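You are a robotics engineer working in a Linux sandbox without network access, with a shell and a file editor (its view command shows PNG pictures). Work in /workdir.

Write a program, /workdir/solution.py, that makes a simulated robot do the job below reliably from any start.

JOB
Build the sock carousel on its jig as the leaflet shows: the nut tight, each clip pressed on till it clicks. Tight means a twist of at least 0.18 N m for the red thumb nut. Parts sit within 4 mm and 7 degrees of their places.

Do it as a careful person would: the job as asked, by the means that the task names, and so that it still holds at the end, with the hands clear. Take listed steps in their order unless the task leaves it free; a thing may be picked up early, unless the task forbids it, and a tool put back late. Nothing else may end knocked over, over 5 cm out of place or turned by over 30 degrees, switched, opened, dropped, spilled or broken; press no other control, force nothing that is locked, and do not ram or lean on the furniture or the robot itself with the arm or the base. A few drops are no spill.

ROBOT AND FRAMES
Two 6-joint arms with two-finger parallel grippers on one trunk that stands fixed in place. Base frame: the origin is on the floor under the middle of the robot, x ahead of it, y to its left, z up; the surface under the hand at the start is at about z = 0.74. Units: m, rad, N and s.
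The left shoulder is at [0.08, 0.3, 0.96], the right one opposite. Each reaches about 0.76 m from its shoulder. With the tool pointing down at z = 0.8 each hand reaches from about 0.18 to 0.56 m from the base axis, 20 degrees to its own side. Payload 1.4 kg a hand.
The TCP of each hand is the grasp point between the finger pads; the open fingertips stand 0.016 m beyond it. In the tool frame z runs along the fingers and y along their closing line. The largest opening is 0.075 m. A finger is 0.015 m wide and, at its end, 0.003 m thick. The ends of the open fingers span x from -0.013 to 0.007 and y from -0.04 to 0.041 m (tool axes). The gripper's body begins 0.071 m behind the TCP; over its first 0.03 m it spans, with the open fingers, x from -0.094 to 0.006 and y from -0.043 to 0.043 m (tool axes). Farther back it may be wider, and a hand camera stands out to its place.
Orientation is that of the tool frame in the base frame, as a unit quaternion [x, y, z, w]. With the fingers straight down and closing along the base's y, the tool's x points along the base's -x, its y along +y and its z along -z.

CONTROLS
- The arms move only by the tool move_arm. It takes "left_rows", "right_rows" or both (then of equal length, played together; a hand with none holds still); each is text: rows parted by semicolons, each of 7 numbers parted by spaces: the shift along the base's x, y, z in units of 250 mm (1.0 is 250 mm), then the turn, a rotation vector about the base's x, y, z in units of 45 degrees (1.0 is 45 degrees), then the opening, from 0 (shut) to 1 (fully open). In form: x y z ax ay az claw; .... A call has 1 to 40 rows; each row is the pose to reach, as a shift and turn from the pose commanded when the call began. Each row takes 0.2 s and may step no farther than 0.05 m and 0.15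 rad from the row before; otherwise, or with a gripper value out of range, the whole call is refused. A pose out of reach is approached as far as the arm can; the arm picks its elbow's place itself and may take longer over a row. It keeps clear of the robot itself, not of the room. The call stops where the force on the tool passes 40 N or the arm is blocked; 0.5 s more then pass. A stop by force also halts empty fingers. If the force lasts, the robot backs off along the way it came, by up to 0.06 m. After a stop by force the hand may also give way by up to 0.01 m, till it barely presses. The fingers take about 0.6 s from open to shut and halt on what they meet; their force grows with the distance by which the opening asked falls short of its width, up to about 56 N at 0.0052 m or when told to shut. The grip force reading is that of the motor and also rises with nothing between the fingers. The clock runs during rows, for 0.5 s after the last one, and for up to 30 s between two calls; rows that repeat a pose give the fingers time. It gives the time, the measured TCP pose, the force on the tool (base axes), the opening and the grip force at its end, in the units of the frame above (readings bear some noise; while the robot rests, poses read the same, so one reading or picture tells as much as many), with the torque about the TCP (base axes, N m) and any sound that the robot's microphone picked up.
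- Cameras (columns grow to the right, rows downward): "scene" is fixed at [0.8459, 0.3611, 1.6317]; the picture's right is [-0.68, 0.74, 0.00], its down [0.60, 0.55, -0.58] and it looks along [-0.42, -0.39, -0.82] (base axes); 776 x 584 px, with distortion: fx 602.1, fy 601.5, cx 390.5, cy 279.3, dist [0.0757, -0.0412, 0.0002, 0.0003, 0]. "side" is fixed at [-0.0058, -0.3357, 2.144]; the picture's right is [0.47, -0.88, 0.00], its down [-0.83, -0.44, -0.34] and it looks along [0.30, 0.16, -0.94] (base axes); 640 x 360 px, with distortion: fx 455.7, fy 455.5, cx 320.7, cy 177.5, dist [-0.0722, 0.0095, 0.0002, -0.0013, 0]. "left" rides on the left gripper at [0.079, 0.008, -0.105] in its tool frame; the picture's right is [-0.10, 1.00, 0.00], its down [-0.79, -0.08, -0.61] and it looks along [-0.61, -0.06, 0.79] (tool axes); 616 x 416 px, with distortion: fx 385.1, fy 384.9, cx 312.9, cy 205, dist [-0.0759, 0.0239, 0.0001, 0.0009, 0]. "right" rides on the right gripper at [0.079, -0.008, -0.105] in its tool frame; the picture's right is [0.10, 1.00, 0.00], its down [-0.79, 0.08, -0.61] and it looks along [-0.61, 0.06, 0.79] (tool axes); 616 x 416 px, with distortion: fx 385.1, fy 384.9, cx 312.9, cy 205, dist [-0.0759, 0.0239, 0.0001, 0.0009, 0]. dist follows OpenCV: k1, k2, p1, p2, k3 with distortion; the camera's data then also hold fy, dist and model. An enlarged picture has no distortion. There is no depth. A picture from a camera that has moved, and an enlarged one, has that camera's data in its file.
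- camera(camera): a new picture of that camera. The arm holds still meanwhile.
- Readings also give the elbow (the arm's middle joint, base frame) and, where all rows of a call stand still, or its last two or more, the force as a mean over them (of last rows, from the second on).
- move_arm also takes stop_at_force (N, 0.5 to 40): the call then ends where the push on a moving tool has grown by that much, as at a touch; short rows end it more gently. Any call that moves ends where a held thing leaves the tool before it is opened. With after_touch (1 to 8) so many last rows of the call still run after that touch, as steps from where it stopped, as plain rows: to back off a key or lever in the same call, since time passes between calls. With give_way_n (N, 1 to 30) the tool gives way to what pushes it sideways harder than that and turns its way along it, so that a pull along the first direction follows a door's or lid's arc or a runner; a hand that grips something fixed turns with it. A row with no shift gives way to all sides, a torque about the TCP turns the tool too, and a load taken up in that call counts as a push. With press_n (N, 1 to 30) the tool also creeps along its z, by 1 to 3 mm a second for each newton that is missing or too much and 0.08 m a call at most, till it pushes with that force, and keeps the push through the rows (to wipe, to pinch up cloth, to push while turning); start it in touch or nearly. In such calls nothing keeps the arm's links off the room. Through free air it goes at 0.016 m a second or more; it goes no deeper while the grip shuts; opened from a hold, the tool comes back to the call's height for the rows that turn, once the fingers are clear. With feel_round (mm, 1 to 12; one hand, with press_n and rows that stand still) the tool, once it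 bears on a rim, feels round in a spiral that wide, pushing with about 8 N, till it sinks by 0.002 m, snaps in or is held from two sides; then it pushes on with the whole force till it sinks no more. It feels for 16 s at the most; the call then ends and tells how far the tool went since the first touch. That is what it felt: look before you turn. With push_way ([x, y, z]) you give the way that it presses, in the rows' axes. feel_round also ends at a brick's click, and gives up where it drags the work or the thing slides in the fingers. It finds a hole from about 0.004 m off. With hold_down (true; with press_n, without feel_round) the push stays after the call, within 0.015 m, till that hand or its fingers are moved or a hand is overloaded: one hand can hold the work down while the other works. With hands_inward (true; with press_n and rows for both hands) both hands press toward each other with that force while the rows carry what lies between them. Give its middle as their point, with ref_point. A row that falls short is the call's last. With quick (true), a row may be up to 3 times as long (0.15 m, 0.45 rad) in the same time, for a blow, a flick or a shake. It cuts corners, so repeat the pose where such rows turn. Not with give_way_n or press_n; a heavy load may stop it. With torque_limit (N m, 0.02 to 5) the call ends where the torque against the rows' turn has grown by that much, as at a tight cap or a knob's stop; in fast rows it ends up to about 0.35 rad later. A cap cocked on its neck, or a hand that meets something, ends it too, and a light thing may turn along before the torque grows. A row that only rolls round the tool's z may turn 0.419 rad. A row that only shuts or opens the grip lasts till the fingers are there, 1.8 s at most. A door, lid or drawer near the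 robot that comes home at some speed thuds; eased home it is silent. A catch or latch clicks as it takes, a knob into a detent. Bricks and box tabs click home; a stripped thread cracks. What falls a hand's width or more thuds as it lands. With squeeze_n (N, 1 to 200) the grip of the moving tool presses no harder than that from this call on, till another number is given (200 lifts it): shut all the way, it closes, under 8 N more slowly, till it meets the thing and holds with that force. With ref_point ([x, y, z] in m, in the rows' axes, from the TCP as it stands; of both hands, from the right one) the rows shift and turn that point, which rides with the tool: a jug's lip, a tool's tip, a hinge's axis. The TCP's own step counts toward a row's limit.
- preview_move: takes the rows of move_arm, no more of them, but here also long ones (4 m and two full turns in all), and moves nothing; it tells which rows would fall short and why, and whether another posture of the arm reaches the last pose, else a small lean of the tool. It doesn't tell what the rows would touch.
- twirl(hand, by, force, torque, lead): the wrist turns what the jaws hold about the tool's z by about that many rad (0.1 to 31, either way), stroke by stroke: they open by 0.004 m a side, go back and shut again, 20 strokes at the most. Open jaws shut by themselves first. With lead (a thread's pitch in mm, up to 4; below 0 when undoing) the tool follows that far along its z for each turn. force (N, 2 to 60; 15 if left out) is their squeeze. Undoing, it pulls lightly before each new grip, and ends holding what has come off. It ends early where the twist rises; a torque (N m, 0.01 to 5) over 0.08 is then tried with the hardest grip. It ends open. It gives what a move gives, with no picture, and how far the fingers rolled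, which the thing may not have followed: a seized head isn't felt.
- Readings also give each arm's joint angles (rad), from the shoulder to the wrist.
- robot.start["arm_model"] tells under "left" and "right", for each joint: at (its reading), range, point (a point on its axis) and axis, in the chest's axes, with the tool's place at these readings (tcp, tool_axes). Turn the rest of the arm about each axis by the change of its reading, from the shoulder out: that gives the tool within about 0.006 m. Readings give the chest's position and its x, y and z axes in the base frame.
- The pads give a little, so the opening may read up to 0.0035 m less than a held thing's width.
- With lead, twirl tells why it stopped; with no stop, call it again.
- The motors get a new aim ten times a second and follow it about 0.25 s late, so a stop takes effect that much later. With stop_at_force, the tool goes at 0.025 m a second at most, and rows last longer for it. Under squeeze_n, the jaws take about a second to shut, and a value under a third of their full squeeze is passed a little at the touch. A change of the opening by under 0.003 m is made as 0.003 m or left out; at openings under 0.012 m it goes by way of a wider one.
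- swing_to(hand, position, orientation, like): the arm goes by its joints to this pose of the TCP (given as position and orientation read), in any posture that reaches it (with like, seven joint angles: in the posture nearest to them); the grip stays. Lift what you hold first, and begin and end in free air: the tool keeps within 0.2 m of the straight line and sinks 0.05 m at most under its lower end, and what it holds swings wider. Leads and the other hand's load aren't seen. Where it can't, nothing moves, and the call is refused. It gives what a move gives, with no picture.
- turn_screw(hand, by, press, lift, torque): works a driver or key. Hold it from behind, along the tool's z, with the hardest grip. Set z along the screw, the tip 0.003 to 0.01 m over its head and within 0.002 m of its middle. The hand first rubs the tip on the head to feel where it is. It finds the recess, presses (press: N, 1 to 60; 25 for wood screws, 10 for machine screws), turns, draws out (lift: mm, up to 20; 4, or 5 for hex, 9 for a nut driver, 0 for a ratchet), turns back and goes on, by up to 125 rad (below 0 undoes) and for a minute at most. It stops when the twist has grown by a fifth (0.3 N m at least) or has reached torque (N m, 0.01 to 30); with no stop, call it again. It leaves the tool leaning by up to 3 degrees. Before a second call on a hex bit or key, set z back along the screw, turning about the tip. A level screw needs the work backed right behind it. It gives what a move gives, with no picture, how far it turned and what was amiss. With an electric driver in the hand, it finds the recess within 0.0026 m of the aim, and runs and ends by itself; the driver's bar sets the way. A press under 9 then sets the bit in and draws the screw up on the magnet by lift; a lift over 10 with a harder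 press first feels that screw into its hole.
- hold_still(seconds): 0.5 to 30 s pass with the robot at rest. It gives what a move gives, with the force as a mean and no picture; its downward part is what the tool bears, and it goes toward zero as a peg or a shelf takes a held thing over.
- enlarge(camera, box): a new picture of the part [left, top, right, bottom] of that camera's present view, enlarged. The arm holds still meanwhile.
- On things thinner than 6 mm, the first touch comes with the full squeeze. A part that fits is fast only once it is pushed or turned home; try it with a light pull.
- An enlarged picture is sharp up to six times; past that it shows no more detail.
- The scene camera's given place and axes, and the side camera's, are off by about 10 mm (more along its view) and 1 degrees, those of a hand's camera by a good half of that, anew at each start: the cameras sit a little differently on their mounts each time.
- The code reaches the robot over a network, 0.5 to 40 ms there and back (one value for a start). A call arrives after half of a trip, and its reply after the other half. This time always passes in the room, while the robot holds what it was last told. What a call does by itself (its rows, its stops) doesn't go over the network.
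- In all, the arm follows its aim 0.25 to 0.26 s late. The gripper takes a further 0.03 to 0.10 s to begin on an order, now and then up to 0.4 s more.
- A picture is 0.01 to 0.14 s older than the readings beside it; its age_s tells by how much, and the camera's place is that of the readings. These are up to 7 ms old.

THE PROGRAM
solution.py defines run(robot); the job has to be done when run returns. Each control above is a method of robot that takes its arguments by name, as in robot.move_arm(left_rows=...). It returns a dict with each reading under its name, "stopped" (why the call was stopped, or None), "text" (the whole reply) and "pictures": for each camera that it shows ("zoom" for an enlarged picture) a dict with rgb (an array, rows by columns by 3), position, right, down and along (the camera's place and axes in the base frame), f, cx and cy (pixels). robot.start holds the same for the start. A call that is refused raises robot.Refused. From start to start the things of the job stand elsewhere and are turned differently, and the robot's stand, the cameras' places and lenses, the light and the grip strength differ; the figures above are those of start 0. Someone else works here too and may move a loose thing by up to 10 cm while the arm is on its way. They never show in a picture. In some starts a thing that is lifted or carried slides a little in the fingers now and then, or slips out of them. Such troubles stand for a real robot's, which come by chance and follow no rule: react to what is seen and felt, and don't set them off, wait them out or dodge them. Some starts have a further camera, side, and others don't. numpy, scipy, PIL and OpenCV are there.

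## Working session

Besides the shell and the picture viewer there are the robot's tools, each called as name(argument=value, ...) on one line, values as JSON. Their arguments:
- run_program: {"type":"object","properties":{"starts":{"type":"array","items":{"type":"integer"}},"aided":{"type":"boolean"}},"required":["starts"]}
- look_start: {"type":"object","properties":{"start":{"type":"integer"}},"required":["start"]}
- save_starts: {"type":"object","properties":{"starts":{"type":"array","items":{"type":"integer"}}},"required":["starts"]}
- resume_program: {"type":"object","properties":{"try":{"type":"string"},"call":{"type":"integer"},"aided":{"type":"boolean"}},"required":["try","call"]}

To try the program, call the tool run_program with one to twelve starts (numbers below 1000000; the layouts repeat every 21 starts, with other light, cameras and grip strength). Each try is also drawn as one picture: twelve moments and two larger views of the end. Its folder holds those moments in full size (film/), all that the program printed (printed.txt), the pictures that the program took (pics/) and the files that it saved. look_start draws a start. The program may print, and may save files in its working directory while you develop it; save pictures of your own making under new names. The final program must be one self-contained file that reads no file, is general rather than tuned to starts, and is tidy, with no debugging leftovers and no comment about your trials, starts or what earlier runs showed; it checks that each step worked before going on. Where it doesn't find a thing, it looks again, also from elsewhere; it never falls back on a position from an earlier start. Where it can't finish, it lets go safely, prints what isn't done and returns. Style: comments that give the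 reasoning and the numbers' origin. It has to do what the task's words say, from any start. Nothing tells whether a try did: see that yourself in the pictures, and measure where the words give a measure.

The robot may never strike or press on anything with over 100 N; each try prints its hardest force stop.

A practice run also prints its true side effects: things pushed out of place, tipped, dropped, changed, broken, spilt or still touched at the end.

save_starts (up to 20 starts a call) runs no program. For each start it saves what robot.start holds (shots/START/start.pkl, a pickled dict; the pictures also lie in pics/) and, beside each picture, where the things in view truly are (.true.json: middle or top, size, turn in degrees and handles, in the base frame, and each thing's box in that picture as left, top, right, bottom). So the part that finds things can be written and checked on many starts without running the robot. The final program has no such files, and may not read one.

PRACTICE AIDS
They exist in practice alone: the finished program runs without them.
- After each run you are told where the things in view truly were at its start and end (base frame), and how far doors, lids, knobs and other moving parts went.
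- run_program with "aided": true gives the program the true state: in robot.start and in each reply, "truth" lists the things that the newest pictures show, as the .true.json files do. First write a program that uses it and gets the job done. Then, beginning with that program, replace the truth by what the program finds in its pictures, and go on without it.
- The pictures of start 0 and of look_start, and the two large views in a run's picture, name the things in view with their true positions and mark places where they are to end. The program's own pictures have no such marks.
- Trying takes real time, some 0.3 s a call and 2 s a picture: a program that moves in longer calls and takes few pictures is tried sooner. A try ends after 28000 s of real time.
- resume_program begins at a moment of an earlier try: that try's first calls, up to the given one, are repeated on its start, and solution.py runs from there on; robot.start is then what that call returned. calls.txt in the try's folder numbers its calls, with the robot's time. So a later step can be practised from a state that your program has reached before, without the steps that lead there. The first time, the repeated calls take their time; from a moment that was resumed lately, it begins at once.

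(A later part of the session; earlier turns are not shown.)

```bash
cd /workdir && cat src/30_view.py src/40_arm.py
```

```text
# ---------------------------------------------------------------- pictures and edge fitting

class View:
    """A picture without distortion. The camera's frame has x right, y down, z along the view."""

    def __init__(self, picture, camera=None):
        self.camera, self.q, self.terms = camera, None, None
        self.rgb = np.ascontiguousarray(picture["rgb"])
        self.f, self.centre = picture["f"], np.array([picture["cx"], picture["cy"]])
        if "dist" in picture:
            k = np.array([[self.f, 0, self.centre[0]], [0, picture["fy"], self.centre[1]], [0, 0, 1]])
            even = k.copy()
            even[1, 1] = self.f
            maps = cv2.initUndistortRectifyMap(k, np.array(picture["dist"], float), None, even,
                                               self.rgb.shape[1::-1], cv2.CV_32FC1)
            self.rgb = cv2.remap(self.rgb, *maps, cv2.INTER_CUBIC, borderMode=cv2.BORDER_REPLICATE)
        axes = np.array([picture["right"], picture["down"], picture["along"]]).T
        self.given = pose(picture["position"], Rotation.from_matrix(axes).as_matrix())
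        self.pose = self.given
        self.size = np.array(self.rgb.shape[1::-1])
        # On a log scale an edge is as strong in shadow as in light. Colour counts more than
        # brightness, since shadows have edges in brightness alone.
        r, g, b = np.log(cv2.GaussianBlur(self.rgb.astype(np.float32), (0, 0), 0.8) + 12).transpose(2, 0, 1)
        self.tones = np.dstack([(r + g + b) / 3, 1.2 * (r - g), 0.9 * (r + g) / 2 - 0.9 * b])

    def balance(self):
        """The colour cast, as the commonest tint of what is seen of the grey table."""
        uv = self.project(grid_of(np.arange(0.25, 0.65, 0.01), np.arange(-0.5, 0.6, 0.01), [TABLE]))
        light, *tint = sample(self.tones, uv[self.inside(uv)][:, None])[:, 0].T
        tint = np.array(tint).T[(light > np.log(70)) & (np.abs(tint).max(axis=0) < 0.45)]
        if len(tint) < 50:
            return np.zeros(3, np.float32)
        middle = np.median(tint, axis=0)
        for width in (0.15, 0.1, 0.06):
            weight = np.exp(-((tint - middle) ** 2).sum(axis=1) / width ** 2) + 1e-9
            middle = weight @ tint / weight.sum()
        return np.r_[0, middle].astype(np.float32)

    def without_picture(self):
        return SimpleNamespace(camera=self.camera, q=self.q, terms=self.terms, given=self.given)

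    def pixels(self, points):
        """Pixels of points given in the camera's frame."""
        return points[..., :2] / np.maximum(points[..., 2:], 1e-3) * self.f + self.centre

    def project(self, points):
        return self.pixels(apply(inv(self.pose), points))

    def inside(self, uv, margin=0):
        return np.all((uv >= margin) & (uv <= self.size - 1 - margin), axis=-1)

    def rays(self, uv):
        xy = (np.asarray(uv, float) - self.centre) / self.f
        return np.concatenate([xy, np.ones_like(xy[..., :1])], axis=-1) @ self.pose[:3, :3].T

    def on_level(self, uv, z):
        rays = self.rays(uv)
        return self.pose[:3, 3] + rays * (z - self.pose[2, 3]) / rays[..., 2:]


def sample(image, uv):
    uv = np.asarray(uv, np.float32)
    flat = uv.reshape(len(uv), -1, 2)
    out = cv2.remap(image, flat[..., 0], flat[..., 1], cv2.INTER_LINEAR, borderMode=cv2.BORDER_REPLICATE)
    return out.reshape(uv.shape[:-1] + image.shape[2:])


class Edges:
    """Points on the visible edges of a shape, and the steps in the picture that lie near them.

    seen is the shape's pose in the camera's frame; blockers are (shape, pose in that frame,
    margin) of things that may stand in the way."""

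    def __init__(self, view, shape, seen, blockers=(), spacing=5.0):
        self.view = view
        eye = inv(seen)[:3, 3]
        a, b = shape.corners[shape.edges].transpose(1, 0, 2)
        facing = np.einsum("ekj,ej->ek", shape.normals, eye - a) > 0
        outline = facing[:, 0] != facing[:, 1]
        shown = np.flatnonzero(outline | (shape.sharp & facing.any(axis=1)))
        ua, ub = view.pixels(apply(seen, a[shown])), view.pixels(apply(seen, b[shown]))
        ends = np.cumsum(np.minimum(np.linalg.norm(ub - ua, axis=1), 2000.0))
        at = np.arange(spacing / 2, ends[-1], spacing)
        k = np.searchsorted(ends, at)
        starts = np.r_[0, ends[:-1]]
        share = (at - starts[k]) / (ends[k] - starts[k])
        edge = shown[k]
        points = a[edge] + share[:, None] * (b - a)[edge]
        along = (ub - ua)[k] / np.linalg.norm((ub - ua)[k], axis=1, keepdims=True)
        keep = view.inside(view.pixels(apply(seen, points)), 4)
        keep[keep] = ~shape.hides(eye, points[keep], -0.08 * MM)
        for other, where, margin in blockers:
            back = inv(where)
            keep[keep] = ~other.hides(back[:3, 3], apply(back @ seen, points[keep]), margin)
        self.edge, self.share, self.points = edge[keep], share[keep], points[keep]
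        self.outline = outline[self.edge]
        self.along = along[keep]
        self.across = self.along[:, ::-1] * [-1, 1]
        self.uv = view.pixels(apply(seen, self.points))

    def __len__(self):
        return len(self.points)

    def search(self, reach, image=None):
        """Finds the three strongest steps within reach pixels across each point's edge."""
        image = self.view.tones if image is None else image
        steps = np.arange(-reach - 2, reach + 3)
        uv = (self.uv[:, None, None] + steps[:, None, None] * self.across[:, None, None]
              + np.array([-1.5, 0, 1.5])[:, None] * self.along[:, None, None])
        strip = sample(image, uv).mean(axis=2)
        slope = np.linalg.norm(strip[:, 2:] - strip[:, :-2], axis=2)
        before, here, after = slope[:, :-2], slope[:, 1:-1], slope[:, 2:]
        peaks = np.where((here >= before) & (here > after), here, 0)
        best = np.argsort(-peaks, axis=1)[:, :3]
        before, here, after, peaks = (np.take_along_axis(v, best, 1) for v in (before, here, after, peaks))
        fine = np.clip(0.5 * (after - before) / np.maximum(2 * here - before - after, 1e-9), -0.5, 0.5)
        self.found = (self.uv * self.across).sum(axis=1)[:, None] + best - reach + fine
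        # Grain makes steps of up to about 0.03; one of 0.15 is a sure edge.
        self.strength = np.clip((peaks - 0.03) / 0.12, 0, 1)
        return self

    def offsets(self, seen):
        return (self.view.pixels(apply(seen, self.points)) * self.across).sum(axis=1)

    def match(self, seen, width):
        """Each point's distance to its likeliest step, and the weight that it deserves."""
        miss = self.found - self.offsets(seen)[:, None]
        weight = self.strength / (1 + (miss / width) ** 2) ** 2
        best = weight.argmax(axis=1)[:, None]
        return np.take_along_axis(miss, best, 1)[:, 0], np.take_along_axis(weight, best, 1)[:, 0]

    def best_shift(self, reach):
        """The shift in the picture, up to reach pixels, that lays most points on steps."""
        coarse = max(1, int(reach / 20))
        image = cv2.GaussianBlur(self.view.tones, (0, 0), 0.8 * coarse)
        dx, dy = (cv2.Sobel(image, -1, *d) * coarse / 4 for d in ((1, 0), (0, 1)))
        steps = np.arange(-reach, reach + 1, coarse)
        shifts = np.stack(np.meshgrid(steps, steps), -1).reshape(-1, 2)
        pick = slice(None, None, max(1, len(self) // 250))
        uv = self.uv[pick, None] + shifts
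        nx, ny = self.across[pick].T[:, :, None, None]
        gx, gy = sample(dx, uv), sample(dy, uv)
        fit = np.linalg.norm(gx * nx + gy * ny, axis=2) - 0.7 * np.linalg.norm(gx * ny - gy * nx, axis=2)
        score = (np.clip(fit, -0.05, 0.2) * self.view.inside(uv)).mean(axis=0)
        return shifts[score.argmax()], score.max() / 0.2


def fit_edges(targets, spread, schedule=(12, 6, 3), spacing=5.0):
    """Finds the parameters that lay shapes on the edges of pictures.

    A target is (view, shape, place, blockers), where place(v) is the shape's pose in the
    camera's frame for parameters v. spread is the standard deviation of each parameter before
    the pictures were seen, or their covariance. schedule lists the search widths in pixels.
    Returns v, its covariance and, for each target, the share of edge points that were matched."""
    spread = np.asarray(spread, float)
    prior = np.linalg.inv(spread) if spread.ndim == 2 else np.diag(spread ** -2)
    v = np.zeros(len(prior))
    steps = np.eye(len(v)) * 1e-5
    info, scores = prior, [0.0] * len(targets)
    for reach in schedule:
        sets = []
        for k, (view, shape, place, blockers) in enumerate(targets):
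            seen = place(v)
            edges = Edges(view, shape, seen, blockers, max(spacing, reach / 2))
            scores[k] = 0.0
            if len(edges) >= 8:
                here = edges.offsets(seen)
                rates = np.array([edges.offsets(place(v + s)) - here for s in steps]).T * 1e5
                sets.append((k, edges.search(reach), place, rates))
        for width in np.maximum(reach * np.array([0.7, 0.5, 0.35, 0.25]), 0.9):
            info, pull = prior.copy(), -prior @ v
            for k, edges, place, rates in sets:
                miss, weight = edges.match(place(v), width)
                scores[k] = float(weight.mean())
                # Neighbouring points share their errors: they count as good to 1.5 widths each.
                weight = weight / (1.5 * width) ** 2
                info += rates.T @ (rates * weight[:, None])
                pull += rates.T @ (miss * weight)
            v = v + np.linalg.solve(info, pull)
    return v, np.linalg.inv(info), scores


# ---------------------------------------------------------------- the arms and their calibration

SIDE = {"left": 1, "right": -1}
# Joint ranges, link lengths and offsets are those of robot.start["arm_model"].
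LOW = np.array([-2.583, -1.536, 0.035, -1.536, 0.035, -2.059])
HIGH = np.array([3.019, 2.059, 3.054, 1.536, 3.107, 2.059])
UPRIGHT = np.array([0, 0, 1, 1, 1, 0]) * np.pi / 2
UPPER_ARM, FOREARM, FOREARM_KINK = 0.264, np.hypot(0.245, 0.06), np.arctan2(0.06, 0.245)
WRIST, TOOL_LENGTH, TOOL_OFFSET = 0.074, 0.1663, 0.044
DOWN = np.diag([-1.0, 1.0, -1.0])
# A hand's camera in its tool frame, as the pictures' data give it.
MOUNT = {"left": twist(np.array([78.75, 7.95, -105.1, -495.8, -547.0, 1602.3]) * MM),
         "right": twist(np.array([79.4, -8.1, -104.8, -534.2, -484.0, 1415.9]) * MM)}


def arm_base(hand):
    return np.array([0.06, 0.3 * SIDE[hand], 0.96])


def chain(hand, q):
    """The tool's pose, and a point on each joint's axis and that axis, at joint angles q."""
    s = SIDE[hand]
    out = np.array([np.cos(q[0]), -s * np.sin(q[0]), 0])
    side = np.array([-out[1], out[0], 0])

    def lean(angle):
        return np.sin(angle) * out + np.cos(angle) * Z

    pitch = q[1] + q[2] + q[3]
    ahead, wrist_axis = lean(pitch), lean(pitch - np.pi / 2)
    shoulder = arm_base(hand) + 0.02 * out
    elbow = shoulder + UPPER_ARM * lean(q[1])
    knuckle = elbow + FOREARM * lean(q[1] + q[2] - FOREARM_KINK)
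    wrist = knuckle + WRIST * ahead
    swing, roll = s * (q[4] - np.pi / 2), -s * q[5]
    z = np.cos(swing) * ahead + np.sin(swing) * side
    across = np.cos(swing) * side - np.sin(swing) * ahead
    x = -np.cos(roll) * wrist_axis + np.sin(roll) * across
    y = np.sin(roll) * wrist_axis + np.cos(roll) * across
    tool = pose(wrist + TOOL_LENGTH * z + TOOL_OFFSET * x, np.array([x, y, z]).T)
    return (tool, np.array([arm_base(hand), shoulder, elbow, knuckle, wrist, wrist]),
            np.array([-s * Z, side, side, side, s * wrist_axis, -s * z]))


def forward(hand, q):
    return chain(hand, q)[0]


def inverse(hand, tool):
    """The joint angles for a tool pose, or for many, elbow up; NaN where the arm is too short."""
    s = SIDE[hand]
    x, z = tool[..., :3, 0], tool[..., :3, 2]
    wrist = tool[..., :3, 3] - TOOL_LENGTH * z - TOOL_OFFSET * x - arm_base(hand)
    azimuth = np.arctan2(wrist[..., 1], wrist[..., 0])

    def split(v):
        return (v[..., 0] * np.cos(azimuth) + v[..., 1] * np.sin(azimuth),
                v[..., 1] * np.cos(azimuth) - v[..., 0] * np.sin(azimuth), v[..., 2])

    (x_out, x_side, x_up), (z_out, z_side, z_up), (out, _, up) = split(x), split(z), split(wrist)
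    pitch = np.arctan2(z_out, z_up) % (2 * np.pi)
    sin, cos = np.sin(pitch), np.cos(pitch)
    r, h = out - 0.02 - WRIST * sin, up - WRIST * cos
    d = np.hypot(r, h)
    d = np.where((d > 0.05) & (d < UPPER_ARM + FOREARM), d, np.nan)
    shoulder = np.arctan2(r, h) - np.arccos((UPPER_ARM ** 2 + d * d - FOREARM ** 2) / (2 * UPPER_ARM * d))
    elbow = np.arccos((d * d - UPPER_ARM ** 2 - FOREARM ** 2) / (2 * UPPER_ARM * FOREARM)) + FOREARM_KINK
    swing = np.arcsin(np.clip(z_side, -1, 1))
    roll = np.arctan2(np.cos(swing) * x_side - np.sin(swing) * (sin * x_out + cos * x_up), cos * x_out - sin * x_up)
    return np.stack([-s * azimuth, shoulder, elbow, pitch - shoulder - elbow, np.pi / 2 + s * swing, -s * roll], -1)


def jacobian(hand, q, point=None):
    """How a point that rides on the tool shifts, and the tool turns, for each joint."""
    tool, points, axes = chain(hand, q)
    return np.vstack([np.cross(axes, (tool[:3, 3] if point is None else point) - points).T, axes.T])


def gravity(hand, q):
    """The joints' torques from the arm's own weight, with masses guessed from its size."""
    tool, points, axes = chain(hand, q)
    centres = np.array([points[0], *((points[1:4] + points[2:5]) / 2), points[5], apply(tool, [-0.044, 0, -0.09])])
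    masses = np.triu(np.tile([0, 1.4, 1.0, 0.45, 0.4, 0.7], (6, 1)))
    lever = masses @ centres - masses.sum(axis=1)[:, None] * points
    return 9.81 * (lever[:, 0] * axes[:, 1] - lever[:, 1] * axes[:, 0])


def cross_matrix(v):
    return np.array([[0, -v[2], v[1]], [v[2], 0, -v[0]], [-v[1], v[0], 0]])


def moved_with(origin, point):
    """The nudge at point that goes with a nudge of a rigid body at origin."""
    m = np.eye(6)
    m[:3, 3:] = -cross_matrix(point - origin)
    return m


def both(rotation):
    return np.kron(np.eye(2), rotation[:3, :3])


class Calibration:
    """Where the arms, the cameras and the jig truly are, fitted to all pictures of the jig.

    An arm has three sets of unknowns: its joints' errors, the place of its base and the place
    of its camera. A joint's true angle is its reading plus five terms: an offset, a sag with the
    load, a slack that the load takes up, a slack that trails the last motion, and a scale error."""

    JOINT_MEAN = np.array([[0, 0, 0, 0, 0, 0], [0, 0.02, 0, 0.4, 0.2, 0], [0, 0, 0, 0, 0.1, 0],
                           [-0.13, -0.02, 0, -0.02, -0.08, -0.25], [0, 0, 0, 0, 0, 0]]) * DEG
    JOINT_SPREAD = np.array([[0.5, 0.5, 0.5, 3.5, 2.5, 4], [0.01, 0.05, 0.1, 0.4, 0.4, 0.01],
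                             [0.01, 0.01, 0.01, 0.1, 0.1, 0.01], [0.06, 0.03, 0.05, 0.05, 0.05, 0.15],
                             [0.2, 0.2, 0.2, 0.2, 0.2, 0.15]]) * DEG
    # What these terms leave unexplained in one posture, as joint angles.
    LEFT_OVER = np.array([0.06, 0.04, 0.04, 0.08, 0.08, 0.12]) * DEG
    SLOTS = {"left": slice(0, 42), "right": slice(42, 84), "scene": slice(84, 90), "side": slice(90, 96),
             "jig": slice(96, 102)}

    def __init__(self):
        hand_mean = np.r_[self.JOINT_MEAN.ravel(), np.zeros(12)]
        hand_spread = np.r_[self.JOINT_SPREAD.ravel(), [20 * MM] * 3, [0.6 * DEG] * 3, [5 * MM] * 3, [0.6 * DEG] * 3]
        fixed_spread = [10 * MM, 10 * MM, 20 * MM] + [1 * DEG] * 3
        self.mean = np.r_[hand_mean, hand_mean, np.zeros(18)]
        # The jig stands level on the table; its place on it is open.
        spread = np.r_[hand_spread, hand_spread, fixed_spread, fixed_spread, 0.05, 0.05, 1e-5, 1e-5, 1e-5, 1.0]
        self.prior = np.diag(spread ** -2)
        # The fingertips lie only some millimetres from their reading, though they lean by
        # degrees: in an ordinary posture, an arm's errors nearly cancel at the TCP.
        for hand, side in SIDE.items():
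            usual = pose((0.4, 0.25 * side, 0.85), DOWN)
            rates, first = np.zeros((3, len(spread))), self.SLOTS[hand].start
            rates[:, first:first + 6] = jacobian(hand, inverse(hand, usual))[:3]
            rates[:, first + 30:first + 36] = moved_with(arm_base(hand), usual[:3, 3])[:3]
            self.prior += rates.T @ rates / (4 * MM) ** 2
        self.x = self.mean.copy()
        self.covariance = np.linalg.inv(self.prior)
        self.jig_guess = np.eye(4)
        self.sightings = []

    @property
    def jig(self):
        return nudge(self.jig_guess, self.x[self.SLOTS["jig"]])

    @staticmethod
    def terms(hand, q, trail):
        load = gravity(hand, q)
        return np.array([np.ones(6), load, np.tanh(load / 0.05), trail, q - UPRIGHT])

    def error(self, hand, terms):
        return (self.x[self.SLOTS[hand]][:30].reshape(5, 6) * terms).sum(axis=0)

    def base(self, hand):
        return nudge(pose(arm_base(hand)), self.x[self.SLOTS[hand]][30:36]) @ pose(-arm_base(hand))

    def tool(self, hand, q, trail=np.zeros(6)):
        """The tool's true pose when the joints read q."""
        return self.base(hand) @ forward(hand, q + self.error(hand, self.terms(hand, q, trail)))

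    def rough_joints(self, hand, tools):
        """What the joints read, but for sag and slack, when the tool truly has these poses."""
        return inverse(hand, inv(self.base(hand)) @ tools) - self.x[self.SLOTS[hand]][:6]

    def joints(self, hand, tool, trail=np.zeros(6)):
        """What the joints read when the tool truly has this pose."""
        rough = self.rough_joints(hand, tool)
        return rough + self.x[self.SLOTS[hand]][:6] - self.error(hand, self.terms(hand, rough, trail))

    def mount(self, camera):
        error = twist(self.x[self.SLOTS[camera]][-6:])
        return MOUNT[camera] @ error if camera in MOUNT else error

    def camera(self, view):
        hand = view.camera
        if hand in MOUNT:
            return self.base(hand) @ forward(hand, view.q + self.error(hand, view.terms)) @ self.mount(hand)
        return view.given @ self.mount(hand)

    def predict(self, view, thing):
        """The pose of the jig or of the camera's own hand in the camera's frame, how it changes
        with the unknowns, and the covariance that the model leaves unexplained."""
        camera, jig = self.camera(view), self.jig
        rates, noise = np.zeros((6, len(self.x))), np.diag([0.2 * MM] * 3 + [0.05 * DEG] * 3) ** 2
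        seen = inv(camera) @ jig if thing == "jig" else inv(self.mount(view.camera))
        slot = self.SLOTS[view.camera]
        rates[:, slot.stop - 6:slot.stop] = -moved_with(np.zeros(3), seen[:3, 3])
        if thing == "jig":
            rates[:, self.SLOTS["jig"]] = both(camera.T)
            if view.camera in MOUNT:
                joints = -both(camera.T) @ jacobian(view.camera, view.q, jig[:3, 3])
                rates[:, slot.start:slot.start + 30] = np.tile(joints, 5) * view.terms.ravel()
                rates[:, slot.start + 30:slot.start + 36] = -both(camera.T) @ moved_with(arm_base(view.camera), jig[:3, 3])
                noise += joints @ np.diag(self.LEFT_OVER ** 2) @ joints.T
        return seen, rates, noise

    def expect(self, view, thing):
        """That pose, and the covariance of its error."""
        seen, rates, noise = self.predict(view, thing)
        return seen, noise + rates @ self.covariance @ rates.T

    def add(self, view, thing, seen, covariance):
        self.sightings.append((view.without_picture(), thing, seen, covariance))
        for _ in range(3 if len(self.sightings) < 20 else 1):
            info = self.prior.copy()
            pull = info @ (self.mean - self.x)
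            for view, thing, seen, covariance in self.sightings:
                expected, rates, noise = self.predict(view, thing)
                miss = gap(expected, seen)
                weight = np.linalg.inv(covariance + noise)
                # A sighting that stays far from the rest is a wrong match: it counts for less.
                unsure = covariance + noise + rates @ self.covariance @ rates.T
                weight /= 1 + (miss @ np.linalg.solve(unsure, miss) / 25) ** 2
                info += rates.T @ weight @ rates
                pull += rates.T @ weight @ miss
            self.x += np.linalg.solve(info, pull)
        self.covariance = np.linalg.inv(info)
```

```bash
cd /workdir && cat src/45_things.py src/50_find.py src/55_room.py src/60_hand.py
```

```text
# ---------------------------------------------------------------- the things, measured from pictures (mm)

TABLE = 0.74
JIG_TOP = TABLE + 80 * MM
SLOT_TURN = 72 * DEG
PIN_RADIUS = 21.0

# The jig's frame: the origin in the middle of the hub's plate, x along one of its five slots.
HUB = Shape([post(30, -7.5, 0, n=40), post(3.9, 0, 34.5)]
            + [apply(turn(Z, k * SLOT_TURN), post(3, 0, 9, PIN_RADIUS, n=16)) for k in range(5)]
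            + [apply(turn(Z, (k + 0.5) * SLOT_TURN), prism([(14, 0), (29.8, 10.4), (29.8, -10.4)], 0, 5.6))
               for k in range(5)])
# The rim's edges are chamfered, and show 2 mm below its top.
RIM = Shape([post(128.2, -10.4, -2, n=96)], [(circle(65.9, -2, n=64), Z)])
STAND = Shape([post(100, -80, -10)])
SHELF = Shape([block(-90, 165, -437, 437, 817, 880)])

# The leaflet's frame: the origin under the middle of its lower edge, x away from the reader.
LEAFLET_LEAN = turn(Y, 30 * DEG)
LEAFLET = Shape([apply(shift(z=8 * MM) @ LEAFLET_LEAN, block(0, 3, -210, 210, 0, 305))])
BOARD_TOP = 12.0
BOARD = Shape([block(-145, 145, -64, 64, 0, BOARD_TOP)])


def fingers(opening, top=5):
    """Both fingers in the tool's frame, down to their top-th section. A section gives its z, the
    x of the back edge, and the y of the inner face and of the outer face in front and behind."""
    sections = [(15, -4.5, 0.1, 2.8, 2.8), (2.4, -17.9, 0.4, 5, 4.5), (-12, -26.7, 0.7, 7.6, 7.7),
                (-27.2, -37.4, 1, 13.9, 14.6), (-46, -70, 1.3, 21.8, 18.4), (-56, -94, 1.5, 25.5, 22)][:top + 1]
    rings = [[(6.2, inner, z), (6.2, front, z), (back, inner, z), (back, behind, z)]
             for z, back, inner, front, behind in sections]
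    return [(np.array(a + b) * MM + Y * opening / 2) * [1, side, 1] for side in (1, -1) for a, b in zip(rings, rings[1:])]


@functools.lru_cache(maxsize=None)
def hand_shape_mm(opening):
    return Shape(fingers(opening * MM) + [block(-94, 10, -65, 65, -100, -54)])


def hand_shape(opening):
    """The fingers and the gripper's front, as they stand in the way of their own camera."""
    return hand_shape_mm(round(opening / MM))


class Solid:
    """A box, or a cylinder along its z, that the robot keeps clear of. Sizes are in mm."""

    def __init__(self, place, low, high, cylinder=False):
        low, high = np.array(low) * MM, np.array(high) * MM
        self.place, self.half, self.cylinder = place @ pose((low + high) / 2), (high - low) / 2, cylinder

    def at(self, place):
        return Solid(place @ self.place, -self.half / MM, self.half / MM, self.cylinder)

    def distance(self, points):
        p = np.abs((points - self.place[:3, 3]) @ self.place[:3, :3])
        if self.cylinder:
            a, b = np.hypot(p[..., 0], p[..., 1]) - self.half[0], p[..., 2] - self.half[2]
            return np.hypot(np.maximum(a, 0), np.maximum(b, 0)) + np.minimum(np.maximum(a, b), 0)
        a, b, c = np.moveaxis(p - self.half, -1, 0)
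        outside = np.sqrt(np.maximum(a, 0) ** 2 + np.maximum(b, 0) ** 2 + np.maximum(c, 0) ** 2)
        return outside + np.minimum(np.maximum(np.maximum(a, b), c), 0)


def solid_box(x0, x1, y0, y1, z0, z1):
    return Solid(np.eye(4), (x0, y0, z0), (x1, y1, z1))


def solid_post(radius, z0, z1, x=0.0, y=0.0):
    return Solid(np.eye(4), (x - radius, y - radius, z0), (x + radius, y + radius, z1), True)


class Kind:
    """A kind of part. Its origin is the lower mouth of its hole, with z up as it is fitted."""

    def __init__(self, name, colour, count, shape, solids, rests):
        self.name, self.colour, self.count, self.shape, self.solids = name, colour, count, shape, solids
        self.low, self.high = shape.corners.min(axis=0), shape.corners.max(axis=0)
        self.middle = (self.low + self.high) / 2
        # Balls that stand for the part when it is carried: its corners, and points along its edges.
        ends = shape.corners[shape.edges]
        points = (ends[:, :1] + np.linspace(0, 1, 16)[:, None] * (ends[:, 1:] - ends[:, :1])).reshape(-1, 3)
        points = points[np.unique((points / (6 * MM)).round(), axis=0, return_index=True)[1]]
        self.balls = np.c_[points, np.zeros(len(points))]
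        # Points spread through its body, where a picture has to show its colour.
        cloud = grid_of(*(np.linspace(a, b, max(5, int((b - a) / (3 * MM))) + 2)[1:-1] for a, b in zip(self.low, self.high)))
        inside = np.any([(cloud @ p[:, :3].T + p[:, 3]).max(axis=1) < -1 * MM for p in shape.planes], axis=0)
        self.body = cloud[inside][np.random.default_rng(0).permutation(inside.sum())[:60]]
        # The ways it can rest on a level top: its middle over the origin, its length along x.
        self.rests = []
        for rest in rests:
            rest = rest @ pose(-self.middle)
            self.rests.append(shift(z=-apply(rest, shape.corners)[:, 2].min()) @ rest)
        self.round = self.high[0] - self.low[0] == self.high[1] - self.low[1] > self.high[2]


def clip_kind(colour, length, socket, hole, half_width, sections):
    body = np.array([(a * half, b * half_width, z) for a in (1, -1) for b in (1, -1) for z, half in sections]) * MM
    shape = Shape([post(socket, 0, 9.9, n=24), body], [(circle(hole, 0), -Z)])
    # Lying, it rests on its socket and near the tip of its jaws.
    return Kind(colour + " clip", colour, 5, shape,
                [solid_post(socket, 0, 10), solid_box(-sections[0][1], sections[0][1], -half_width, half_width, 10, length)],
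                [turn(Y, 93 * DEG), turn(Y, 91 * DEG) @ turn(Z, 90 * DEG)])


ARM_TOP = 11.0
INNER_PEG, OUTER_PEG = 51.7, 102.6
ARM = Kind("arm", "green", 5,
           Shape([block(-8.7, 115.3, -6.9, 6.9, 0, ARM_TOP), post(2.5, ARM_TOP, 19, INNER_PEG, n=16, chamfer=0.5),
                  post(3.5, ARM_TOP, 19, OUTER_PEG, n=16, chamfer=0.5)], [(circle(3.5, ARM_TOP), Z), (circle(3.5, 0), -Z)]),
           [solid_box(-9, 115, -7, 7, 0, ARM_TOP), solid_post(2.5, ARM_TOP, 20, INNER_PEG), solid_post(3.5, ARM_TOP, 20, OUTER_PEG)],
           [np.eye(4)])
DISC = Kind("clamp disc", "white", 1, Shape([post(28, 0, 4, n=40), post(12, 4, 12, n=32)], [(circle(4.5, 12), Z), (circle(4.5, 0), -Z)]),
            [solid_post(28, 0, 4), solid_post(12, 4, 12)], [np.eye(4)])
NUT = Kind("thumb nut", "red", 1, Shape([post(7.6, 0, 6, n=24), post(14, 6, 16, n=32)], [(circle(4.2, 16), Z), (circle(4.2, 0), -Z)]),
           [solid_post(7.6, 0, 6), solid_post(14, 6, 16)], [np.eye(4)])
# A clip's x stands on its two flat faces; the sections give its z and half its thickness there.
YELLOW = clip_kind("yellow", 47, 6.5, 2.65, 5.85, [(12.9, 6.05), (39.6, 5.0), (47, 2.35)])
BLUE = clip_kind("blue", 56, 8.3, 3.7, 7.5, [(12.8, 7.7), (46.3, 6.4), (56, 3.1)])
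CLIPS = [YELLOW, BLUE]
KINDS = [ARM, DISC, NUT] + CLIPS

JIG_SOLIDS = [solid_post(130, -12, 0), solid_post(117, -80, -12), solid_post(30, 0, 9), solid_post(4, 0, 35)]
LEAFLET_SOLIDS = [solid_box(0, 6, -215, 215, -10, 310).at(shift(z=8 * MM) @ LEAFLET_LEAN), solid_box(0, 190, -215, 215, 0, 10),
                  solid_box(90, 190, -150, 150, 0, 160)]
BOARD_SOLIDS = [solid_box(-145, 145, -64, 64, 0, BOARD_TOP)] + [solid_post(3.5, BOARD_TOP, 21, x, y)
                                                               for x in range(-116, 117, 58) for y in (-36, 36)]
# The robot's own shelf, and the mast that stands on it.
TRUNK_SOLIDS = [solid_box(-90, 165, -437, 437, 817, 880), solid_post(45, 880, 1800, -20)]


# ---------------------------------------------------------------- finding the fixed things

def find_rim(view):
    """The likeliest middle of the jig in a view, and a score that is near 1 for a clear sight.

    Seen from above at its height, the jig is a wooden ring round a grey hub."""
    cell = 4 * MM
    xs, ys = np.arange(0, 1.0, cell), np.arange(-0.8, 0.8, cell)
    uv = view.project(grid_of(xs, ys, [JIG_TOP])).reshape(len(xs), len(ys), 2)
    _, red, yellow = (sample(view.tones, np.clip(uv, -9, 9999)) - view.balance()).transpose(2, 0, 1)
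    # Wood is yellower than it is red; the floor's tiles are the other way round.
    wood = np.clip((yellow - 0.08) / 0.12, 0, 1) * np.clip((yellow - 0.75 * red) / 0.06, 0, 1) * (red > 0.02)
    wood = (wood * view.inside(uv)).astype(np.float32)
    radius = np.hypot(*np.mgrid[-42:43, -42:43]) * cell / MM

    def share(inner, outer):
        ring = ((radius >= inner) & (radius < outer)).astype(np.float32)
        return cv2.filter2D(wood, -1, ring / ring.sum(), borderType=cv2.BORDER_CONSTANT)

    score = share(40, 125) * (1 - share(0, 24)) * (1 - share(133, 160))
    i, j = np.unravel_index(score.argmax(), score.shape)
    return np.array([xs[i], ys[j], JIG_TOP]), float(score[i, j])


def outline_scores(view, corners, places, blur):
    """How well a flat outline lies on a picture's edges, for each place (x, y, heading)."""
    image = cv2.GaussianBlur(view.tones, (0, 0), blur)
    dx, dy = (cv2.Sobel(image, -1, *d) * blur / 4 for d in ((1, 0), (0, 1)))
    sides = np.roll(corners, -1, axis=0) - corners
    points = (corners[:, None] + np.linspace(0.06, 0.94, 8)[:, None] * sides[:, None]).reshape(-1, 3)
    ahead = points + np.repeat(sides, 8, axis=0) * 0.01
    scores = []
    for some in np.array_split(places, len(places) // 5000 + 1):
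        c, s = np.cos(some[:, 2:]), np.sin(some[:, 2:])
        uv, further = (view.project(np.stack([some[:, :1] + c * p[:, 0] - s * p[:, 1], some[:, 1:2] + s * p[:, 0] + c * p[:, 1],
                                              0 * c + p[:, 2]], -1)) for p in (points, ahead))
        tx, ty = ((further - uv) / np.linalg.norm(further - uv, axis=2, keepdims=True)).transpose(2, 0, 1)[..., None]
        gx, gy = sample(dx, np.clip(uv, -9, 9999)), sample(dy, np.clip(uv, -9, 9999))
        fit = np.linalg.norm(gx * ty - gy * tx, axis=2) - 2 * np.linalg.norm(gx * tx + gy * ty, axis=2)
        scores.append((np.clip(fit / 0.12, 0, 1) * view.inside(uv, 3)).mean(axis=1))
    return np.concatenate(scores)


def on_table(x, y, yaw):
    return pose((x, y, TABLE), rot(Z * yaw))


def find_flat(views, shape, corners, places):
    """The pose on the table, among places, at which the outline of a big flat thing fits best."""
    scores = sum(outline_scores(v, corners + TABLE * Z, places, 2.5) for v in views)
    guess = on_table(*places[scores.argmax()])
    # Each camera's own error counts as a further shift of the thing in its view.
    targets = [(v, shape, lambda x, v=v, k=k: inv(v.pose) @ nudge(guess, np.r_[x[:2] + x[3 + 2 * k:5 + 2 * k], 0, 0, 0, x[2]]), ())
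               for k, v in enumerate(views)]
    x, _, matched = fit_edges(targets, [0.01, 0.01, 0.05] + [s for v in views for s in [MM if v.camera in MOUNT else 8 * MM] * 2], (10, 6, 3))
    return nudge(guess, np.r_[x[:2], 0, 0, 0, x[2]]), max(matched)


def round_jig(jig, distances, bearings, turns):
    """Places at these distances and bearings from the jig, turned from their bearing by turns."""
    d, bearing, off = grid_of(distances, bearings, turns).T
    return np.c_[jig[0] + d * np.cos(bearing), jig[1] + d * np.sin(bearing), bearing + off]


def find_leaflet(views, jig):
    """The leaflet stands beyond the jig and faces the robot."""
    corners = apply(shift(z=8 * MM) @ LEAFLET_LEAN, np.array([(0, -210, 0), (0, 210, 0), (0, 210, 305), (0, -210, 305)]) * MM)
    places = round_jig(jig, np.arange(0.17, 0.42, 0.008), np.arange(-70, 71, 2) * DEG, np.arange(-36, 37, 2) * DEG)
    return find_flat(views, LEAFLET, corners, places)


def find_board(views, jig):
    """The peg board lies beside the jig, with a long side toward it."""
    corners = np.array([(-145, -64, 10), (145, -64, 10), (145, 64, 10), (-145, 64, 10)]) * MM
    places = round_jig(jig, np.arange(0.2, 0.4, 0.008), np.arange(-160, -19, 1.6) * DEG, np.arange(60, 121, 3) * DEG)
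    return find_flat(views, BOARD, corners, places)


# ---------------------------------------------------------------- keeping clear

def hand_balls(hand, opening):
    """Balls (x, y, z, radius) that cover a gripper and its camera, in the tool's frame."""
    points = []
    for k, piece in enumerate(fingers(opening)):
        # Close together at the fingertips, which work beside thin pegs.
        step = (3, 5, 8, 12, 12)[k % 5] * MM
        for along in np.linspace(0, 1, int((piece[0, 2] - piece[4, 2]) / step) + 2)[:-1]:
            ring = piece[:4] + along * (piece[4:] - piece[:4])
            for front, back in (ring[[0, 2]], ring[[1, 3]]):
                points += list(np.linspace(front, back, int((front[0] - back[0]) / step) + 2))
    half = opening / 2 / MM + 15
    balls = [(x, y, -62, 12) for x in (-4, -24, -44, -64, -85) for y in (-half, 0, half)]
    balls += [(x, y, -80, 11) for x in (-4, -24, -44, -64, -85) for y in (-37, -18, 0, 18, 37)]
    balls += [(-44, 0, z, 32) for z in (-105, -130)] + [(-85, 0, z, 24) for z in (-105, -125)]
    balls += [(85, 8 * SIDE[hand], -112, 19)] + [(x, 8 * SIDE[hand], -130 + x / 5, 8) for x in range(-10, 70, 13)]
    return np.vstack([np.c_[points, np.zeros(len(points))], np.array(balls) * MM])


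def arm_balls(hand, q):
    """Balls that cover an arm from its elbow to its wrist, for a posture or many."""
    out = np.stack([np.cos(q[..., 0]), -SIDE[hand] * np.sin(q[..., 0]), 0 * q[..., 0]], -1)

    def lean(angle):
        return np.sin(angle)[..., None] * out + np.cos(angle)[..., None] * Z

    pitch = q[..., 1:4].sum(axis=-1)
    elbow = arm_base(hand) + 0.02 * out + UPPER_ARM * lean(q[..., 1])
    knuckle = elbow + FOREARM * lean(q[..., 1] + q[..., 2] - FOREARM_KINK)
    wrist = knuckle + WRIST * lean(pitch)
    centres = [elbow + (knuckle - elbow) * k / 5 for k in range(6)] + [wrist, wrist + 0.04 * lean(pitch - np.pi / 2)]
    centres = np.stack(centres, -2)
    return np.concatenate([centres, np.full(centres.shape[:-1] + (1,), 0.04)], -1)


def carried(tools, balls):
    """Balls of the tool's frame in the room, for a pose or many."""
    centres = np.einsum("...ij,nj->...ni", tools[..., :3, :3], balls[:, :3]) + tools[..., None, :3, 3]
    return np.concatenate([centres, np.broadcast_to(balls[:, 3:], centres.shape[:-1] + (1,))], -1)


def clearance(balls, solids, enough=0.04):
    """The least distance from each cloud of balls to the solids, up to enough."""
    centres, radii = balls[..., :3], balls[..., 3]
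    least = np.full(balls.shape[:-2], enough)
    low, high = (centres - radii[..., None]).min(axis=-2), (centres + radii[..., None]).max(axis=-2)
    for solid in solids:
        reach = np.abs(solid.place[:3, :3]) @ solid.half + enough
        near = np.all((low < solid.place[:3, 3] + reach) & (high > solid.place[:3, 3] - reach), axis=-1)
        if near.any():
            least[near] = np.minimum(least[near], (solid.distance(centres[near]) - radii[near]).min(axis=-1))
    return least


TABLE_SOLID = solid_box(-2000, 2000, -2000, 2000, 0, TABLE / MM)


def strain(q):
    """How awkward postures are: near 0 for easy ones, and infinite within 3 degrees of a joint's
    end or with the elbow all but straight."""
    low = np.where(np.arange(6) == 2, FOREARM_KINK + 0.15, LOW)
    room = np.nan_to_num(np.minimum(q - low, HIGH - q))
    cost = (np.maximum(1 - room / [0.3, 0.3, 0.6, 0.25, 0.5, 0.3], 0) ** 2).sum(axis=-1)
    return np.where(room.min(axis=-1) > 0.05, cost, np.inf)


# ---------------------------------------------------------------- moving a hand

WIDEST = 75 * MM


class Trouble(Exception):
    """A step didn't work; whoever catches this looks again and tries anew."""


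class Hand:
    """One arm. Poses that go in and out are true ones; the calibration turns them into readings."""

    def __init__(self, robot, name, calibration):
        self.robot, self.name, self.calibration = robot, name, calibration
        self.q, self.trail, self.reply = None, np.zeros(6), None
        self.held = self.grip = None
        self.note(robot.start)
        self.opening = self.width
        self.any_view = View(robot.start["pictures"][name], name)

    def note(self, reply):
        self.reply = reply
        self.read = pose(reply[self.name + "_position"], Rotation.from_quat(reply[self.name + "_orientation"]).as_matrix())
        q = inverse(self.name, self.read)
        if np.isnan(q).any():
            q = np.delete(reply[self.name + "_joint angles"], 2)
        if self.q is not None:
            # A joint that turns back takes up its slack within about 0.006 rad.
            self.trail = np.clip(self.trail + (q - self.q) / 0.003, -1, 1)
        self.q, self.width = q, reply[self.name + "_grip_width"]
        return reply

    @property
    def tool(self):
        return self.calibration.tool(self.name, self.q, self.trail)

    def look(self, box=None):
        if box is None:
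            view = View(self.robot.camera(camera=self.name)["pictures"][self.name], self.name)
        else:
            view = View(self.robot.enlarge(camera=self.name, box=[int(b) for b in box])["pictures"]["zoom"], self.name)
        view.q = inverse(self.name, view.given @ inv(MOUNT[self.name]))
        view.terms = Calibration.terms(self.name, view.q, self.trail)
        view.pose, view.opening = self.calibration.camera(view), self.width
        return view

    def play(self, steps, **options):
        """Plays rows; a step is a shift and a turn from the pose commanded so far."""
        claw = np.clip(self.opening / WIDEST, 0, 1)
        rows = "; ".join(" ".join(f"{v:.6f}" for v in (*(s[:3] / 0.25), *(s[3:] / (45 * DEG)), claw)) for s in steps)
        return self.note(self.robot.move_arm(**{self.name + "_rows": rows}, **options))

    def slide(self, step, pace=0.03, rest=0, **options):
        """Moves straight by a step, pace metres to the row."""
        count = int(max(norm(step[:3]) / pace, norm(step[3:]) / 0.12)) + 1
        return self.play([step * min(k / count, 1) for k in range(1, count + rest + 1)], **options)

    def step_to(self, tool):
        """The step that brings the tool truly to a pose, with the slack that the joints take up."""
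        turning = inverse(self.name, inv(self.calibration.base(self.name)) @ tool) - inverse(self.name, inv(self.calibration.base(self.name)) @ self.tool)
        q = self.calibration.joints(self.name, tool, np.clip(self.trail + turning / 0.0008, -1, 1))
        if np.isnan(q).any():
            raise Trouble("a pose is out of reach")
        return gap(self.read, forward(self.name, q))

    def settle(self, tool, within=1 * MM, pace=0.03, tries=4):
        """Goes straight to a pose, and makes up for what the soft joints leave undone."""
        for _ in range(tries):
            miss = gap(self.tool, tool)
            if norm(miss[:3]) < within and norm(miss[3:]) < 0.5 * DEG + within / 0.2:
                break
            if self.slide(self.step_to(tool), pace)["stopped"]:
                raise Trouble("the arm was stopped: " + str(self.reply["stopped"]))
        return gap(self.tool, tool)

    def sweep(self, postures):
        """Follows straight lines in joint angles through the postures."""
        path = np.vstack([np.linspace(a, b, int(np.abs(b - a).max() / 0.015) + 2)[1:]
                          for a, b in zip([self.q] + postures, postures)])
        poses = [forward(self.name, q) for q in path]
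        while poses:
            steps, last, origin = [], np.zeros(6), self.read
            # A row may step 0.05 m and 0.15 rad; the first and last ones are shorter, to ease the arm.
            while poses and len(steps) < 39 and norm(last[3:]) < 2.5:
                ease = 0.55 if not steps or len(poses) < 8 else 1.0
                step = gap(origin, poses.pop(0))
                while poses:
                    ahead = gap(origin, poses[0])
                    if norm((ahead - last)[:3]) > 0.048 * ease or norm((ahead - last)[3:]) > 0.145 * ease:
                        break
                    step = ahead
                    poses.pop(0)
                steps.append(step)
                last = step
            if self.play(steps)["stopped"]:
                raise Trouble("the arm was stopped: " + str(self.reply["stopped"]))

    def open(self, opening, **options):
        self.opening = opening
        return self.play([np.zeros(6)], **options)

    def balls(self, opening=None):
        balls = hand_balls(self.name, max(self.width, self.opening) if opening is None else opening)
        return balls if self.held is None else np.vstack([balls, carried(self.grip, self.held.kind.balls)])

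    def solids(self):
        """This arm as an obstacle to the other one."""
        balls = np.vstack([arm_balls(self.name, self.q), carried(self.tool, np.array([(-10, 0, -10, 45), (-44, 0, -70, 80), (85, 0, -112, 25)]) * MM),
                           np.c_[np.linspace(arm_base(self.name), chain(self.name, self.q)[1][2], 4), np.full(4, 0.05)]])
        return [Solid(pose(b[:3]), -np.full(3, b[3] / MM + 15), np.full(3, b[3] / MM + 15), True) for b in balls]
```

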